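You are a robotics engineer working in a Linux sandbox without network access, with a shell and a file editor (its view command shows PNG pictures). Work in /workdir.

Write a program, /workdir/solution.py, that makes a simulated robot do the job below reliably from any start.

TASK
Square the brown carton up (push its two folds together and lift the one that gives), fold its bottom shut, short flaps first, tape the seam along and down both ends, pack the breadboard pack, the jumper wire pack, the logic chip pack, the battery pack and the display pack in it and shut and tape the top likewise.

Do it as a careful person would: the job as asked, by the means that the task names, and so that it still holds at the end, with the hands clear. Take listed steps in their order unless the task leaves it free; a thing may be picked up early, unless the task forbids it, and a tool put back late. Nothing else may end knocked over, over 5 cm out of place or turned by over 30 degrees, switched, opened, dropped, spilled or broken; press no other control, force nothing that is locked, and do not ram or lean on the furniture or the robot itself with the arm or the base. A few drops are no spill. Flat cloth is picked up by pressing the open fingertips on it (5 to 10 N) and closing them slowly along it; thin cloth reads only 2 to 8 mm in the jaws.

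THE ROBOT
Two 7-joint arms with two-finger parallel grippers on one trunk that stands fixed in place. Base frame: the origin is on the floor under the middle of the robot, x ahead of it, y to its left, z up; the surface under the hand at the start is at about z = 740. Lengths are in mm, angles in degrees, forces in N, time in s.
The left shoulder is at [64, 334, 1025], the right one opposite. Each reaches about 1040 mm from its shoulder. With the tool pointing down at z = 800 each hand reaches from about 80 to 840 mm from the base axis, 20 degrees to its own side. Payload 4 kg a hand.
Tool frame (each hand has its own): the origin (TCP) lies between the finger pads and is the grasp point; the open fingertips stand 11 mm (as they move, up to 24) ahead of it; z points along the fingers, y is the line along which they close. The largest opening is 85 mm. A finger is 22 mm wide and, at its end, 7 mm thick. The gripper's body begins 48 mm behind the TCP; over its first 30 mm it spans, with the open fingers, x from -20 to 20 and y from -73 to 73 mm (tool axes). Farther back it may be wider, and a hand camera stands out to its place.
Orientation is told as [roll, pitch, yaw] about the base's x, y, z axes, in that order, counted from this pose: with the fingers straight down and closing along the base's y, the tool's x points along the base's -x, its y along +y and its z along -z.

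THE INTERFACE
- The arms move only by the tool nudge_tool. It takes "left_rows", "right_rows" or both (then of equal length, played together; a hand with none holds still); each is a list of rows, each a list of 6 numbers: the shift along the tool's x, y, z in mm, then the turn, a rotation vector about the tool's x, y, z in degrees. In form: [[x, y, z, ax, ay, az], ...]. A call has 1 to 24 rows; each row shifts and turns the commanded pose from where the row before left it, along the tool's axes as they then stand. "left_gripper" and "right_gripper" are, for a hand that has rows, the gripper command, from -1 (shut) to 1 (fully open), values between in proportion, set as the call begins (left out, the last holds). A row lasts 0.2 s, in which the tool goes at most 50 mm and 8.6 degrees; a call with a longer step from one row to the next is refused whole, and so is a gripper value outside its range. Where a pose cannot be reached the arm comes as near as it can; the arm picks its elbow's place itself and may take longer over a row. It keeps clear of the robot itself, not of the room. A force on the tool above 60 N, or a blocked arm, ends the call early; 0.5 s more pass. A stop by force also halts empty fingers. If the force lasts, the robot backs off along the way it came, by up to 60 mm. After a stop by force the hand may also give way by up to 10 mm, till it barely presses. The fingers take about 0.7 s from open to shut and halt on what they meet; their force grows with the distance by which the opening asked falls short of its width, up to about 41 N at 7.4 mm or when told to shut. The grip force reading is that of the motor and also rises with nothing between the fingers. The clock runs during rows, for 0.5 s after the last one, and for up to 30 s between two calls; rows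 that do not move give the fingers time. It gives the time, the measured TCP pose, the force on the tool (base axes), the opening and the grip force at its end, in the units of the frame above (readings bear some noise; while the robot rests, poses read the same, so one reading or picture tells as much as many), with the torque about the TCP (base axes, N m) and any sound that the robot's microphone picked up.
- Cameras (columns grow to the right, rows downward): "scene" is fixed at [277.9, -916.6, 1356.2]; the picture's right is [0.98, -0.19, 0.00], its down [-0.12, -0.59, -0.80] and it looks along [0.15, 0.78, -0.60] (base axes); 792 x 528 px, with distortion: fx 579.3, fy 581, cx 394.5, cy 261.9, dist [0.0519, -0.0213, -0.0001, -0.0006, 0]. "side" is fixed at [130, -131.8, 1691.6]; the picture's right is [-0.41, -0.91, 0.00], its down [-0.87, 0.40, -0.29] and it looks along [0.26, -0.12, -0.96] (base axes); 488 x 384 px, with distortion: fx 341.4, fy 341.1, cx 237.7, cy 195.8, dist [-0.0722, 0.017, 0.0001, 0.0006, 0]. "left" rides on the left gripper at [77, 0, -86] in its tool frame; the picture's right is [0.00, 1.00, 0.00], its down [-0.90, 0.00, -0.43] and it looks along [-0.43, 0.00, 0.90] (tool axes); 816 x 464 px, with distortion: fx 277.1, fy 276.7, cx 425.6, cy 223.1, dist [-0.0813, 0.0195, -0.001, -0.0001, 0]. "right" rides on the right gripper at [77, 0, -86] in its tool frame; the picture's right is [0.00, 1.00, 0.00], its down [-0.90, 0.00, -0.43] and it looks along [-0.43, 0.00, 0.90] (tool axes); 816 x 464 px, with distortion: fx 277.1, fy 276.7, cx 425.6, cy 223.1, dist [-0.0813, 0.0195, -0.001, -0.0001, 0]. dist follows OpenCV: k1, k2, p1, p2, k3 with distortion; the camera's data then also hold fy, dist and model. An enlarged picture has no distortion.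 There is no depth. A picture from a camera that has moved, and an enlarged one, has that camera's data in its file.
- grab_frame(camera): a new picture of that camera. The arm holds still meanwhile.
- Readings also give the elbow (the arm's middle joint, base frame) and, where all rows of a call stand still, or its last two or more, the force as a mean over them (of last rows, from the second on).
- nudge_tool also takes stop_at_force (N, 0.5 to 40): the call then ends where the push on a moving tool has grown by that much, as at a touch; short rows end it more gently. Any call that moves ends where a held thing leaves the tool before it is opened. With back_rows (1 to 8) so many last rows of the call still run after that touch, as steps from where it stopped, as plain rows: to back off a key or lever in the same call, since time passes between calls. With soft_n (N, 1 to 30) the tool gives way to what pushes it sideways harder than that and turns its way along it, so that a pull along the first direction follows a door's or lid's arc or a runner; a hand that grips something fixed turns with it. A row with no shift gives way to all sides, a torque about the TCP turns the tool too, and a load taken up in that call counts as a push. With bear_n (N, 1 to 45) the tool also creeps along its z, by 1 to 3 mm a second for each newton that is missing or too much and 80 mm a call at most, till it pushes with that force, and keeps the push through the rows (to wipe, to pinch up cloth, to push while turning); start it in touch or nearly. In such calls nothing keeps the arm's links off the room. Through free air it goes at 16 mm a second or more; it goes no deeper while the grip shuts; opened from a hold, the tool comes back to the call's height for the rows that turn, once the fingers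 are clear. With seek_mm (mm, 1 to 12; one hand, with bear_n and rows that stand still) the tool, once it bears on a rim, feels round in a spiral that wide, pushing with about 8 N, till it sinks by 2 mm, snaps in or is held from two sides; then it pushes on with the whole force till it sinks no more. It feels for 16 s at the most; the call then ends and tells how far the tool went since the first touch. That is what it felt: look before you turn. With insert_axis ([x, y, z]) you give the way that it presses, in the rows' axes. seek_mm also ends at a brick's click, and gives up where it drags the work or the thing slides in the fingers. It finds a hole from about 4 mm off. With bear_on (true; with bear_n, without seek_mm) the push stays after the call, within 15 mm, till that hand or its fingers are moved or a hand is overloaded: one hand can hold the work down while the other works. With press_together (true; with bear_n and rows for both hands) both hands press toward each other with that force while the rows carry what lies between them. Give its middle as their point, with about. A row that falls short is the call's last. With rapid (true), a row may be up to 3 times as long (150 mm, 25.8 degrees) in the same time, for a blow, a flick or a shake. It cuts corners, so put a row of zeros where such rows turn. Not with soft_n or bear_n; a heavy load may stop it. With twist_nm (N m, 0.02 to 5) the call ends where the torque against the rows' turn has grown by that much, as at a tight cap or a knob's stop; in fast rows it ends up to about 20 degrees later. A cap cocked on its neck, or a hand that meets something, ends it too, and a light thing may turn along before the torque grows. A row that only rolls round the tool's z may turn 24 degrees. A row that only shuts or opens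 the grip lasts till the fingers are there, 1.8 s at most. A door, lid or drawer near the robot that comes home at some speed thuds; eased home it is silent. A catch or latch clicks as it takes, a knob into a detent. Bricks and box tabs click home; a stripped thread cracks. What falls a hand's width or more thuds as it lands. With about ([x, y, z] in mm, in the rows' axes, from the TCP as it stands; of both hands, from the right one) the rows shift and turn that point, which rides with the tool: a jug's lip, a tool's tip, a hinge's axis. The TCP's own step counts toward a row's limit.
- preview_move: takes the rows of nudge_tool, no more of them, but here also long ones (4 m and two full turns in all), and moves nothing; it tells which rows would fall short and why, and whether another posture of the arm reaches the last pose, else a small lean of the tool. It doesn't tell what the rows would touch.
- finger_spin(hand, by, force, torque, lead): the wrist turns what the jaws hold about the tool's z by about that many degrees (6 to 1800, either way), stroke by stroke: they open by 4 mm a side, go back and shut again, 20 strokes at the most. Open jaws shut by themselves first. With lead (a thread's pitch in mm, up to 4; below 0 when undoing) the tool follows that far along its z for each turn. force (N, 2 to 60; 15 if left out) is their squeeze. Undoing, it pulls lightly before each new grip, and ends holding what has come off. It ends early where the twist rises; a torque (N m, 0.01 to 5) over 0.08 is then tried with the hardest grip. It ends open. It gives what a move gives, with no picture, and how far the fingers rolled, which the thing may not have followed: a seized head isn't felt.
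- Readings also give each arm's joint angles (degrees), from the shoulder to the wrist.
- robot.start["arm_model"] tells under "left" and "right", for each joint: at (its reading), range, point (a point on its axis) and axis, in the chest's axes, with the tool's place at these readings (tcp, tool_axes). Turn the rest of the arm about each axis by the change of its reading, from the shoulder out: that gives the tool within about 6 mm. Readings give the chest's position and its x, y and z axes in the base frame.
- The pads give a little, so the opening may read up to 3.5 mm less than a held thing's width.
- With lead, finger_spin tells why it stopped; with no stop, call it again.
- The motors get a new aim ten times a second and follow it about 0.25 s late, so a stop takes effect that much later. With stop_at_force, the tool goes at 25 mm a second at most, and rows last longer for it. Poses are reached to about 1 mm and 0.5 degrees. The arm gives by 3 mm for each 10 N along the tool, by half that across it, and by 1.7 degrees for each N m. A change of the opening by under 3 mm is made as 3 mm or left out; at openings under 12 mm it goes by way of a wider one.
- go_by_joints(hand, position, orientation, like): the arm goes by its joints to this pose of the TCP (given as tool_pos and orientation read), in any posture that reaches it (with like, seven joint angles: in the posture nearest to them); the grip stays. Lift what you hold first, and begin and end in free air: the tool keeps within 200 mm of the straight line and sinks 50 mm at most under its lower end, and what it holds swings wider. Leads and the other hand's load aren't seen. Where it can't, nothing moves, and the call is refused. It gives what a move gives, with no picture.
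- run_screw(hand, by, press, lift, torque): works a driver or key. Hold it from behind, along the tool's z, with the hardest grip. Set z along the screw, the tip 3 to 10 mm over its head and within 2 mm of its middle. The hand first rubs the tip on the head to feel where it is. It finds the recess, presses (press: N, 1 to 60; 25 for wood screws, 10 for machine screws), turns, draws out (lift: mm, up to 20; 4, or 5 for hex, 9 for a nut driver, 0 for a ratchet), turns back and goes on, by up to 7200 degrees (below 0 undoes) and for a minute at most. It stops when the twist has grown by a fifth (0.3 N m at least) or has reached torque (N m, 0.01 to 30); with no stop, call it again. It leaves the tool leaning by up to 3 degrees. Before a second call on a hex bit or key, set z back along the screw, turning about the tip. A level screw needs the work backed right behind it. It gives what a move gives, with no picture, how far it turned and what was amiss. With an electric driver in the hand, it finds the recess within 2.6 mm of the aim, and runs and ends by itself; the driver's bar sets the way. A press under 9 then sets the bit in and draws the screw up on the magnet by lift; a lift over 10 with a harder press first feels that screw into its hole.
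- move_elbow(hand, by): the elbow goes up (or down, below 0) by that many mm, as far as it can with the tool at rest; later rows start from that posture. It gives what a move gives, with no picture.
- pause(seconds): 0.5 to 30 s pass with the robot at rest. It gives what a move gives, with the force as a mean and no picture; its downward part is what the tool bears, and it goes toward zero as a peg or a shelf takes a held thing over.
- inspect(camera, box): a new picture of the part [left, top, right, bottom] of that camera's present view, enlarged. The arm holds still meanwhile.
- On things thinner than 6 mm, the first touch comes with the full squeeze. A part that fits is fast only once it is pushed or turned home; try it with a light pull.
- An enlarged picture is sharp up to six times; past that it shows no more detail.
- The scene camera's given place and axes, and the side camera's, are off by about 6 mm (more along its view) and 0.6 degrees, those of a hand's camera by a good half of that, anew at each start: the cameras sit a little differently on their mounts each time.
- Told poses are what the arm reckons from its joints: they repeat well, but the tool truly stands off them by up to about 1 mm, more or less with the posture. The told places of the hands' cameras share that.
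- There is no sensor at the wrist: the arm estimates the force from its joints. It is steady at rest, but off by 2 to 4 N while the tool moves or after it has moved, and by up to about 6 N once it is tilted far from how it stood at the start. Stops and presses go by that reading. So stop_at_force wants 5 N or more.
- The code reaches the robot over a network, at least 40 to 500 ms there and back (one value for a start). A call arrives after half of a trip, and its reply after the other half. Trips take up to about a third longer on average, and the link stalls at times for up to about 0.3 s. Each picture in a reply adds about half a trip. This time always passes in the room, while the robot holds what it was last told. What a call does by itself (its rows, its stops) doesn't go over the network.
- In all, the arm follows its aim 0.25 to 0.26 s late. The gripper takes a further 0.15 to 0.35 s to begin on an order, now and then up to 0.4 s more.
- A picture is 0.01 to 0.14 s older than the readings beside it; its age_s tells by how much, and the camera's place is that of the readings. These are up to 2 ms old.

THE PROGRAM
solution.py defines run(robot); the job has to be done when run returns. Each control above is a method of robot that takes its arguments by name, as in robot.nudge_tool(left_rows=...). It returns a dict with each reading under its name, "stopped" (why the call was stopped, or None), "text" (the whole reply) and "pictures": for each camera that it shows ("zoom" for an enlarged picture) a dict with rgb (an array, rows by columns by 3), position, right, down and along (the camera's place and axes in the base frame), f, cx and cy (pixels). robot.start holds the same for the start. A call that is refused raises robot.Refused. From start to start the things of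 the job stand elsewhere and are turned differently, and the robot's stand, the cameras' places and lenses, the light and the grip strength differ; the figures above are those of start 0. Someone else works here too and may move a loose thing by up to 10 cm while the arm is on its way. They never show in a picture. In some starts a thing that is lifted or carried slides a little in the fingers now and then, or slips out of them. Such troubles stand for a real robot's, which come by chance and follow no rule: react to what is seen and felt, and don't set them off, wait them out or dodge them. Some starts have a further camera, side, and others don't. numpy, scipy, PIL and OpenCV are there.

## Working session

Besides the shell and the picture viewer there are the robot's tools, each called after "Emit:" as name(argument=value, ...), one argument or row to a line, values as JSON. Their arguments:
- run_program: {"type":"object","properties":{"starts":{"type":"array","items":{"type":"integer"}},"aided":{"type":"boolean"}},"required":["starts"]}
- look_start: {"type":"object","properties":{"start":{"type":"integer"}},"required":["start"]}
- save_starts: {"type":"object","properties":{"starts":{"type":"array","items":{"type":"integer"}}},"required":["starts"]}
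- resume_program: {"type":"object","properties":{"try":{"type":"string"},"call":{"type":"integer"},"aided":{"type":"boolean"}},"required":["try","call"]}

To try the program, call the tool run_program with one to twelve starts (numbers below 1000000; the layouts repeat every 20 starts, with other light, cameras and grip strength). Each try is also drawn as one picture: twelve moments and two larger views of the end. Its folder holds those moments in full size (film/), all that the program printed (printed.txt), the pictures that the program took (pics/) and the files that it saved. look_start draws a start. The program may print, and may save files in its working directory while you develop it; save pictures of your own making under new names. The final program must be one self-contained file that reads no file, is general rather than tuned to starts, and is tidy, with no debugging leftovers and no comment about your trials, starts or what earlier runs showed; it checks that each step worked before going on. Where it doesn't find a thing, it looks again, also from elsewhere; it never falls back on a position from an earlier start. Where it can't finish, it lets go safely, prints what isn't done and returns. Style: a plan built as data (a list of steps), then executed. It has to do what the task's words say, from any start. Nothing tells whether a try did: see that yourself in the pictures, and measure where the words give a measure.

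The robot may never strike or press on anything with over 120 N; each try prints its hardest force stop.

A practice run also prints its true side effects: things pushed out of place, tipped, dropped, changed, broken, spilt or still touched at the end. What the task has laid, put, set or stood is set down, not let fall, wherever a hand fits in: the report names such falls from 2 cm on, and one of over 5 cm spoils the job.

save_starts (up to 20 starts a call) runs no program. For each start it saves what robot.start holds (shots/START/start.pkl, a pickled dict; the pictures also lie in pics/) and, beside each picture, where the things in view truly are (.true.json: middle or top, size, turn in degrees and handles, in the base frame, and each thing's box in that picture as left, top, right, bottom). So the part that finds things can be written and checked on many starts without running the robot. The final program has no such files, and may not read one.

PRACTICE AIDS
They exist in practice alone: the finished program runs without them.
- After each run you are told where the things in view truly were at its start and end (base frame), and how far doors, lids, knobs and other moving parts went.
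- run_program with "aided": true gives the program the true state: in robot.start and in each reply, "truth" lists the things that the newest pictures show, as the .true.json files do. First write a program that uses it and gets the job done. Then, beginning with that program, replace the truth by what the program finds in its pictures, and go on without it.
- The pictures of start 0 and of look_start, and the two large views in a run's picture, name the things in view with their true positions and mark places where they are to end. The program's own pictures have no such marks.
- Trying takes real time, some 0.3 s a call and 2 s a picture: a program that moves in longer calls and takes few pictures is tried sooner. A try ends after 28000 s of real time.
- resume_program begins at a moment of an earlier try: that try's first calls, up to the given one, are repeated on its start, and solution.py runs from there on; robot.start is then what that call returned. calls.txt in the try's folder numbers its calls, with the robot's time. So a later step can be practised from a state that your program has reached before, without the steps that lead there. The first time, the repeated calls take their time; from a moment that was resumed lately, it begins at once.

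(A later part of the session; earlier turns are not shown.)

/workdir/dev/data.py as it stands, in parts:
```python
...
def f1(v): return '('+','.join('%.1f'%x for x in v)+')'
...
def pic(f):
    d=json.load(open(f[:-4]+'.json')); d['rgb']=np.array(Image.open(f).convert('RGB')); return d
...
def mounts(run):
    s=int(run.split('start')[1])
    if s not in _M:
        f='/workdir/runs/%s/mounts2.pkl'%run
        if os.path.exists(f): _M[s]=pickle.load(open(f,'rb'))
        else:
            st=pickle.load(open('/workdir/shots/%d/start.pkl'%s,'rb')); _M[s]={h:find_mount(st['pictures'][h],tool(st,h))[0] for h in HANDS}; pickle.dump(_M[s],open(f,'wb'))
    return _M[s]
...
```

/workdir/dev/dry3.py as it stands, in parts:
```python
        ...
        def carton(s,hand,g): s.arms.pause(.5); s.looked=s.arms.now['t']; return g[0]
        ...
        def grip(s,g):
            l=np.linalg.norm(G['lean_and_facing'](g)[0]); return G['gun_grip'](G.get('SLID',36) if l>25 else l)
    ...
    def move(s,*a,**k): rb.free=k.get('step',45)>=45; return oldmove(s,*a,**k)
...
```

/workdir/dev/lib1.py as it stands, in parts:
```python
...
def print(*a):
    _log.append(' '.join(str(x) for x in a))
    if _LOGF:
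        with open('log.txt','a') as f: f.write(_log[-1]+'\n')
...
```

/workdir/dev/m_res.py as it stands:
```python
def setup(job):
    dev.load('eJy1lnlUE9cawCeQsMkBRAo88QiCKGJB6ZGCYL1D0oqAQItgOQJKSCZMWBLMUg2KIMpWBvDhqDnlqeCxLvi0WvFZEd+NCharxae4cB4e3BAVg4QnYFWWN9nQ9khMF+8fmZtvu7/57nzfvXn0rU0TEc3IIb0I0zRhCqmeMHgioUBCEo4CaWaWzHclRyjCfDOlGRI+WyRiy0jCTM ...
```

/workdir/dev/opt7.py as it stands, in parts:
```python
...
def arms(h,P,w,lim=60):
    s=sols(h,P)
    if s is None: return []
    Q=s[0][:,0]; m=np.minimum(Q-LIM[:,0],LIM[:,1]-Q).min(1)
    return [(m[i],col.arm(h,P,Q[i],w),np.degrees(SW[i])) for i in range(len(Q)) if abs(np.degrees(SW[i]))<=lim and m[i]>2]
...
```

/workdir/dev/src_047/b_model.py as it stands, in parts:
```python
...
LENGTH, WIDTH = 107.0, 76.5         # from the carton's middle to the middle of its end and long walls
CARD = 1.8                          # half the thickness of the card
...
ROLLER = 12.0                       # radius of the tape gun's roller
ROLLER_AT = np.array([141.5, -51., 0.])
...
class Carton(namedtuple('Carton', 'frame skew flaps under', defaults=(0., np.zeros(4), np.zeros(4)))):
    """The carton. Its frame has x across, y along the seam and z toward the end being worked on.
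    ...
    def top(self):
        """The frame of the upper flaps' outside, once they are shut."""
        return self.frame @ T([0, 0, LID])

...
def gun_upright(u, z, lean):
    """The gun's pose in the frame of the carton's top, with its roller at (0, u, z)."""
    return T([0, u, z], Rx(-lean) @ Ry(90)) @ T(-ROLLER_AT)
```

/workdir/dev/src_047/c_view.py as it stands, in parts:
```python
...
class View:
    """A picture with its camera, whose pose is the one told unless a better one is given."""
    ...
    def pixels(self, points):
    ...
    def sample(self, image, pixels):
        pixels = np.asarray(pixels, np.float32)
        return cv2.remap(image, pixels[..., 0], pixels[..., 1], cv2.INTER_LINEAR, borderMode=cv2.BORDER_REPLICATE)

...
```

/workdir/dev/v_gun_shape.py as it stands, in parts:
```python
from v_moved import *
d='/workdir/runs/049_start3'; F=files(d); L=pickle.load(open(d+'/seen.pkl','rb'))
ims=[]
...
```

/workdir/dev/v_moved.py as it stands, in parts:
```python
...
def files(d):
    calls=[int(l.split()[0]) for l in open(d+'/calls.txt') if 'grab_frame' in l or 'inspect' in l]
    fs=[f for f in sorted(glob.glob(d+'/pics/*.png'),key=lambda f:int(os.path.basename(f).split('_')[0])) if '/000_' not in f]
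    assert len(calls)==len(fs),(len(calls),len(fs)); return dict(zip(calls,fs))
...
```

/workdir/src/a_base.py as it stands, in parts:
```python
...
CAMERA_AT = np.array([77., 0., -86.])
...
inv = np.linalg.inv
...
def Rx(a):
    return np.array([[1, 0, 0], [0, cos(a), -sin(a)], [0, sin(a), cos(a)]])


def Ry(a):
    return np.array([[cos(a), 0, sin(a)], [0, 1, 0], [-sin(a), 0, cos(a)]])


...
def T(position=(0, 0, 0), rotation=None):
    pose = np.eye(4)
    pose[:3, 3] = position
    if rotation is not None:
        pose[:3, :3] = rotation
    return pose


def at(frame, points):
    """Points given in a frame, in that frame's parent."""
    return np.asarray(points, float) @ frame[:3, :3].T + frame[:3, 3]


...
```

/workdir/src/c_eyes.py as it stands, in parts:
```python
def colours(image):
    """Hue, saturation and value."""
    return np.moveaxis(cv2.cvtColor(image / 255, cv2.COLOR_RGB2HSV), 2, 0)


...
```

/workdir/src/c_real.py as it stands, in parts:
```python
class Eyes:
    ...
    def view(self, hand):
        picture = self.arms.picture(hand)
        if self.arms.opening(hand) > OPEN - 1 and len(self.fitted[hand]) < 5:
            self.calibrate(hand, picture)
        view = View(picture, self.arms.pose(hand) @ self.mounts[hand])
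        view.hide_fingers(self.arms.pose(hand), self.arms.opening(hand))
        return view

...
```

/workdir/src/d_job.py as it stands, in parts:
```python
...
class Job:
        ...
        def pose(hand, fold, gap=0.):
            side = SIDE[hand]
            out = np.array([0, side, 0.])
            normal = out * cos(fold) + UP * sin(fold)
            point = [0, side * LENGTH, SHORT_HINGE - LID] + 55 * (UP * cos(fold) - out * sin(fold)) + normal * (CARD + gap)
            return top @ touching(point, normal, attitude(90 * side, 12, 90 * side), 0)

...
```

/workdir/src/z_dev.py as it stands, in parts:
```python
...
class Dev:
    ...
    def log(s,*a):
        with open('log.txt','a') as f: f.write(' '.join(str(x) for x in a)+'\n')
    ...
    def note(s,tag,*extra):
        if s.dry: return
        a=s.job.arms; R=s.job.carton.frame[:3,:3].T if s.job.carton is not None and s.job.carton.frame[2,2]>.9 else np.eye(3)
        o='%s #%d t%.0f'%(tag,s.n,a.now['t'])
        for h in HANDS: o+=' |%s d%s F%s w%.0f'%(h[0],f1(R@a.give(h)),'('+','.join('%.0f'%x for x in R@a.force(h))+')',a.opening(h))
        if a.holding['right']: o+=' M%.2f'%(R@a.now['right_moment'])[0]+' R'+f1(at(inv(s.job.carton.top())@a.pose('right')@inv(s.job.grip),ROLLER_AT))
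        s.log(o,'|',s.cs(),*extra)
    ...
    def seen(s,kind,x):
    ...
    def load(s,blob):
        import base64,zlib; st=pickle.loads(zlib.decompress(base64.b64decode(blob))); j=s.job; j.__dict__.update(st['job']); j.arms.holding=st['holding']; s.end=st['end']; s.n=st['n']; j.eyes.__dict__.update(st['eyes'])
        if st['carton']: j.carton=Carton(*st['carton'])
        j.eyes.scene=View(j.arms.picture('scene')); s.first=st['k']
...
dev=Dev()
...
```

View /workdir/view/a.png

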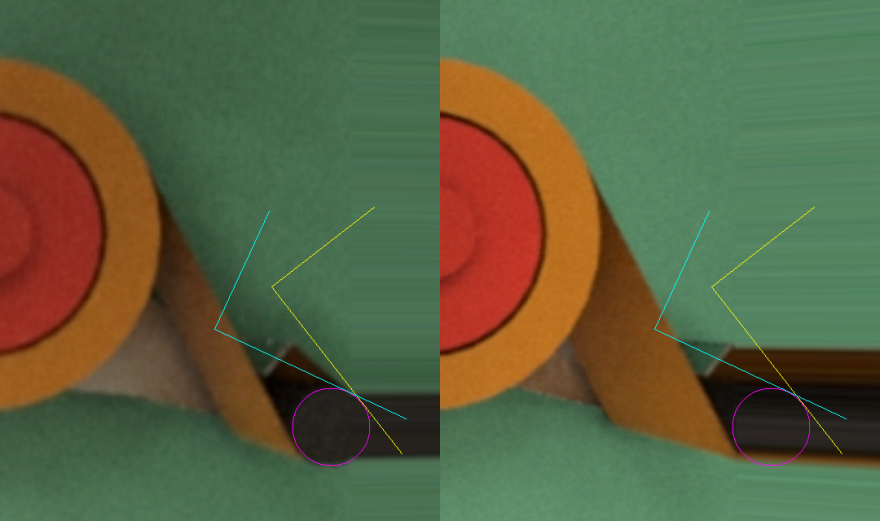

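```bash
cd /workdir && grep -n "^end\|^anchor" runs/049_start3/log.txt | cut -c1-30; cat > dev/mk_near.py <<'E'
"""mk_near RUN CALL 'code': experiment from the 'end' note on"""
from data import *
import base64,zlib
run,n,code=sys.argv[1],int(sys.argv[2]),sys.argv[3]; d='/workdir/runs/'+run; L=pickle.load(open(d+'/seen.pkl','rb'))
L=[k for k in L if k['pic'][0]<n]; g,f,b=[k for k in L if k['kind']=='carton'][-1]['x']; grip=[k for k in L if k['kind']=='grip' and k['x'][1] is not None][-1]['x'][1]
raw=open(d+'/state_%d.pkl'%L[-1]['k'],'rb').read()
open('/workdir/dev/m_res.py','w').write('''
def setup(job):
    dev.load(%r); dev.first=99; dev.n=%d; arms=job.arms
    job.carton=Carton(*[np.array(x) for x in %r]); job.grip=np.array(%r); top=job.carton.top(); arms.holding['right']=22; end=LENGTH+CARD+ROLLER
    arms.aimed['right']=top@gun_upright(-104,5,-52)@job.grip
    def roll(*stages,**o):
        arms.move(right=[top@gun_upright(*s)@job.grip for s in stages],**o)
        t=dev.truth.get('red tape gun') if 'red tape gun' in dev.fresh else None; x=''
        if t:
            v=top[:3,:3].T@np.subtract(t['handles'][0],t['centre']); th=np.degrees(np.arctan2(v[1],v[2]))+np.degrees(np.arctan2(19.3,92.6))+2
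            x='true th %%.1f roller %%s'%%(th,f1(at(T(at(inv(top),t['centre']),Rx(-th)@Ry(90)),ROLLER_AT)))
        dev.note('%%.0f,%%.0f,%%.0f'%%stages[-1],x)
%s
'''%(base64.b64encode(zlib.compress(raw)).decode(),n,[np.array(x).tolist() for x in f[b][0]],grip.tolist(),'\n'.join('    '+l for l in code.split('\n'))))
os.system('/workdir/build dev/m_res.py')
E
./py dev/mk_near.py 049_start3 156 "roll((-104,5,-52))
roll((10-end,7,-52),(2-end,5,-52),step=4)
roll((-end-10,2,-52),(-end-10,-9,-52),step=4)
for d in (0,3,5,7,9,12): roll((d-end,-10,-52),step=4,wait=1)
roll((7-end,-12,-52),step=4)
roll((7-end,-12,-58),step=4,wait=1)
roll((7-end,-28,-58),step=8)
roll((7-end,-45,-58),step=8)"
```

```text
56:anchor #113 t238 |l d(2.0,-
58:end #115 t245 |l d(2.9,-0.3
85:anchor #154 t300 |l d(3.0,-
88:end #156 t308 |l d(3.0,-0.5
117:anchor #195 t366 |l d(1.7,
120:end #197 t373 |l d(1.9,-0.
242:anchor #440 t773 |l d(-0.2
245:end #442 t780 |l d(0.1,-0.
270:anchor #483 t840 |l d(0.3,
273:end #485 t848 |l d(0.4,-0.
```

Emit:
resume_program(
  try="049_start3",
  call=156,
  aided=true,
)

```text
start 3: the program ran to its end; ended at 325 s after 14 calls; force stops 0; side effects: parcel front bottom is still touched; tape gun is still touched; picture: runs/050_start3/film.png
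truly, at the start (base frame, mm): brown carton middle [407.0, -173.0, 742.0], turned -80.0 degrees; breadboard pack middle [480.0, 31.0, 753.0], turned 95.0 degrees; brown carton inside top [368.0, -180.0, 818.0], turned -80.0 degrees; jumper wire pack middle [482.0, 117.0, 758.0], turned 95.0 degrees; logic chip pack middle [365.0, 18.0, 756.0], turned 95.0 degrees; battery pack middle [379.0, 104.0, 757.0], turned 95.0 degrees; display pack middle [289.0, 96.0, 755.0], turned 95.0 degrees; orange resistor module middle [528.0, 298.0, 767.0], turned -90.0 degrees; link module middle [579.0, 298.0, 767.0], turned -90.0 degrees; transistor module middle [630.0, 298.0, 767.0], turned -90.0 degrees; brown resistor module middle [528.0, 343.0, 767.0], turned -90.0 degrees; brown carton back top flap middle [516.0, -306.0, 751.0], turned to 0.0 degrees (shut 90.0, open 0.0); link module middle [579.0, 343.0, 767.0], turned -90.0 degrees; brown carton right top flap middle [517.0, -337.0, 744.0], turned to -0.0 degrees (shut 90.0, open 0.0); black goods tray middle [396.0, 64.0, 746.0], turned 95.0 degrees; brown carton back wall middle [433.0, -321.0, 751.0], turned to 178.0 degrees (shut 90.0, open 0.0)
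truly, at the end (base frame, mm): brown carton middle [334.0, -185.0, 861.0], turned -137.0 degrees; breadboard pack middle [480.0, 31.0, 753.0], turned 95.0 degrees; brown carton inside top [386.0, -241.0, 901.0], turned -137.0 degrees; jumper wire pack middle [482.0, 117.0, 758.0], turned 95.0 degrees; logic chip pack middle [365.0, 18.0, 756.0], turned 95.0 degrees; battery pack middle [379.0, 104.0, 757.0], turned 95.0 degrees; display pack middle [289.0, 96.0, 755.0], turned 95.0 degrees; brown carton front bottom flap middle [360.0, -213.0, 907.0], turned to 90.1 degrees (shut 90.0, open 0.0); red tape gun middle [231.0, -384.0, 980.0], turned 39.0 degrees; brown carton left bottom flap middle [435.0, -194.0, 903.0], turned to 89.8 degrees (shut 90.0, open 0.0); brown carton right bottom flap middle [336.0, -289.0, 903.0], turned to 89.8 degrees (shut 90.0, open 0.0); brown carton back bottom flap middle [412.0, -270.0, 907.0], turned to 89.7 degrees (shut 90.0, open 0.0); brown carton left wall middle [464.0, -168.0, 861.0], turned to 89.2 degrees (shut 90.0, open 0.0); brown carton right wall middle [308.0, -315.0, 861.0], turned to 89.2 degrees (shut 90.0, open 0.0); brown carton front top flap middle [334.0, -185.0, 778.0], turned to 0.6 degrees (shut 90.0, open 0.0); brown carton back wall middle [438.0, -298.0, 861.0], turned to 90.8 degrees (shut 90.0, open 0.0)
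truly, parts that move: brown carton back top flap turns from 90 (shut) to 0 (open) degrees: 0 at the start, -0.9 to 2.3 on the way, 0.8 at the end; brown carton right top flap turns from 90 (shut) to 0 (open) degrees: -0 at the start, -0 to -0 on the way, -0 at the end; brown carton back wall turns from 90 (shut) to 0 (open) degrees: 178 at the start, 45.2 to 178 on the way, 90.8 at the end; brown carton left wall turns from 90 (shut) to 0 (open) degrees: 2 at the start, 2 to 103.1 on the way, 89.2 at the end; brown carton left top flap turns from 90 (shut) to 0 (open) degrees: 0 at the start, 0 to 0 on the way, -0 at the end; brown carton front top flap turns from 90 (shut) to 0 (open) degrees: 0 at the start, -1.6 to 1.9 on the way, 0.6 at the end; brown carton left bottom flap turns from 90 (shut) to 0 (open) degrees: 0 at the start, 0 to 122 on the way, 89.8 at the end; brown carton front bottom flap turns from 90 (shut) to 0 (open) degrees: 0 at the start, 0 to 90.3 on the way, 90.1 at the end
The carton is packed, and taped at the bottom and at the top.
```

```bash
cd /workdir && sed 's/|l d.*|r/|r/; s/| C(\([^)]*\))[^ ]* t[0-9]*/C(\1)/' runs/050_start3/log.txt | cut -c1-190
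```

```text
  J#157 left [102  35  47 116  57 -10 -82]
-104,5,-52 #157 t310 |r d(0.1,-2.0,0.3) F(0,0,5) w22 M0.18 R(0.2,-104.0,7.2) C(332,-186,861) true th -51.2 roller (0.1,-110.3,6.8)
-119,5,-52 #158 t312 |r d(0.4,-2.7,-0.9) F(1,1,-2) w22 M-0.78 R(-0.2,-122.4,3.3) C(332,-186,861) true th -48.0 roller (0.8,-133.3,-1.4)
-131,-9,-52 #159 t314 |r d(0.5,-1.8,-0.7) F(1,-0,0) w22 M-0.83 R(-0.2,-132.9,-9.9) C(332,-186,861) true th -48.7 roller (-0.1,-143.0,-13.5)
-121,-10,-52 #160 t315 |r d(0.1,-2.2,-0.6) F(0,-1,-1) w22 M-0.85 R(-0.6,-123.0,-10.5) C(332,-186,861) true th -48.5 roller (0.2,-134.2,-14.7)
-118,-10,-52 #161 t316 |r d(0.7,-2.2,-0.9) F(-0,-2,-2) w22 M-0.94 R(0.1,-121.4,-12.2) C(332,-186,861) true th -47.2 roller (0.1,-134.4,-17.3)
-116,-10,-52 #162 t317 |r d(0.7,-2.7,-0.8) F(-0,-4,-2) w22 M-1.08 R(0.2,-120.4,-12.5) C(333,-186,861) true th -47.2 roller (0.7,-132.2,-17.3)
  TXT#163 heard: rip
-114,-10,-52 #163 t318 |r d(0.9,-3.1,-0.5) F(-1,-4,-2) w22 M-1.07 R(0.1,-119.3,-12.6) C(333,-186,861) true th -47.0 roller (0.6,-131.3,-17.6)
-112,-10,-52 #164 t319 |r d(0.8,-3.4,-0.4) F(0,-4,-2) w22 M-1.21 R(-0.1,-117.8,-12.7) C(333,-185,861) true th -46.0 roller (0.5,-132.4,-19.8)
-109,-10,-52 #165 t320 |r d(1.2,-3.6,-1.1) F(-1,-5,-2) w23 M-1.36 R(0.3,-115.4,-13.7) C(334,-185,861) true th -45.2 roller (1.1,-131.9,-21.6)
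-114,-12,-52 #166 t321 |r d(0.8,-1.6,-0.7) F(1,1,-0) w23 M-0.80 R(0.1,-115.4,-12.6) C(334,-185,861) true th -47.0 roller (0.5,-129.9,-19.6)
-114,-12,-58 #167 t323 |r d(0.5,-1.7,-0.7) F(-1,-1,-0) w23 M-0.80 R(0.6,-116.0,-13.3) C(334,-185,861) true th -52.7 roller (1.1,-129.7,-22.1)
-114,-28,-58 #168 t324 |r d(0.1,-2.2,-1.0) F(1,-3,-2) w23 M-0.63 R(0.2,-116.3,-29.4) C(334,-185,861) true th -52.5 roller (0.5,-130.8,-38.4)
-114,-45,-58 #169 t325 |r d(0.8,-2.4,-0.7) F(-1,0,-1) w23 M-0.76 R(0.6,-116.3,-45.8) C(334,-185,861) true th -52.7 roller (0.5,-130.4,-55.1)
DONE t325 calls 169 pics 1
```

```bash
cd /workdir
cat > dev/v_tabs.py <<'E'
from v_moved import *
def profile(view,top,end):
    line=np.linspace([0,end*108.8,-2],[0,end*108.8,-70],18)
    def strip(offsets):
        points=at(top,line[:,None]+np.outer(offsets,[1,0,0]))
        return np.median(colours(view.sample(view.smooth,view.pixels(points).reshape(len(points),-1,2)))[1:],2)
    bare=strip([-56,-50,-44,44,50,56])
    return np.min([abs(np.log((strip(side*np.array([6,9,12]))+.02)/(bare+.02))).sum(0) for side in(-1,1)],0)
for d in sorted(sum((glob.glob('/workdir/runs/'+a) for a in sys.argv[1:]),[])):
    F=files(d); o=d[-7:].lstrip('_start')
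    for k in pickle.load(open(d+'/seen.pkl','rb')):
        if k['kind']=='tape' and k['x'][1] and k['x'][2]>0.2:
            v=View(pic(F[k['pic'][0]])); m=k['mounts']['left']; v.pose=v.pose@inv(T(CAMERA_AT,m[:3,:3]))@m
            o+=' %s%s:'%('BT'[k['k']>5],'fn'[k['x'][1]<0])+''.join('#' if x>.15 else '+' if x>.1 else '.' for x in profile(v,k['x'][0],k['x'][1]))
    print(o)
E
./py dev/v_tabs.py '049*' '047*' | cut -c1-140
```

```text
0 Bf:#############+.... Bn:#################. Tf:################## Tn:##################
10 Bf:##############+... Bn:##############+... Tf:+################# Tn:##################
11 Bf:###############+.. Bn:################..
14
4 Bf:##############.... Bn:######............ Tf:###############... Tn:##################
5 Bf:#################. Bn:##############+... Tf:#+################ Tn:##################
8 Bf:+###############.. Bn:###+########++.... Tf:################## Tn:##################
9 Bf:#################. Bn:################.. Tf:################## Tn:##################
1 Bn:########+......... Bf:#################. Tn:################## Tf:##################
11 Bn:####+............. Bn:##############+... Bf:################+. Tn:################## Tf:+#################
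14 Bn:##############+... Bf:##############+... Tn:################## Tf:.#################
15 Bn:#############+.... Bf:+###############.. Tn:################## Tf:##################
19 Bn:+###############+. Bf:##############+... Tn:################## Tf:##################
2 Bn:##############+... Bf:################.. Tn:################## Tf:##################
3 Bn:###############+.. Bf:###############+.. Tn:#######...+####### Tf:##################
5
6 Bn:##############.... Bf:+###############+. Tn:################## Tf:##################
7 Bn:##############+... Bf:+###############.. Tn:################## Tf:##################
```

```bash
cd /workdir && wc -l src/*
```

```text
  315 src/a_base.py
  107 src/b_model.py
  273 src/c_eyes.py
   95 src/c_real.py
   25 src/c_truth.py
  137 src/c_view.py
  664 src/d_job.py
   26 src/e_run.py
   88 src/z_dev.py
 1730 total
```

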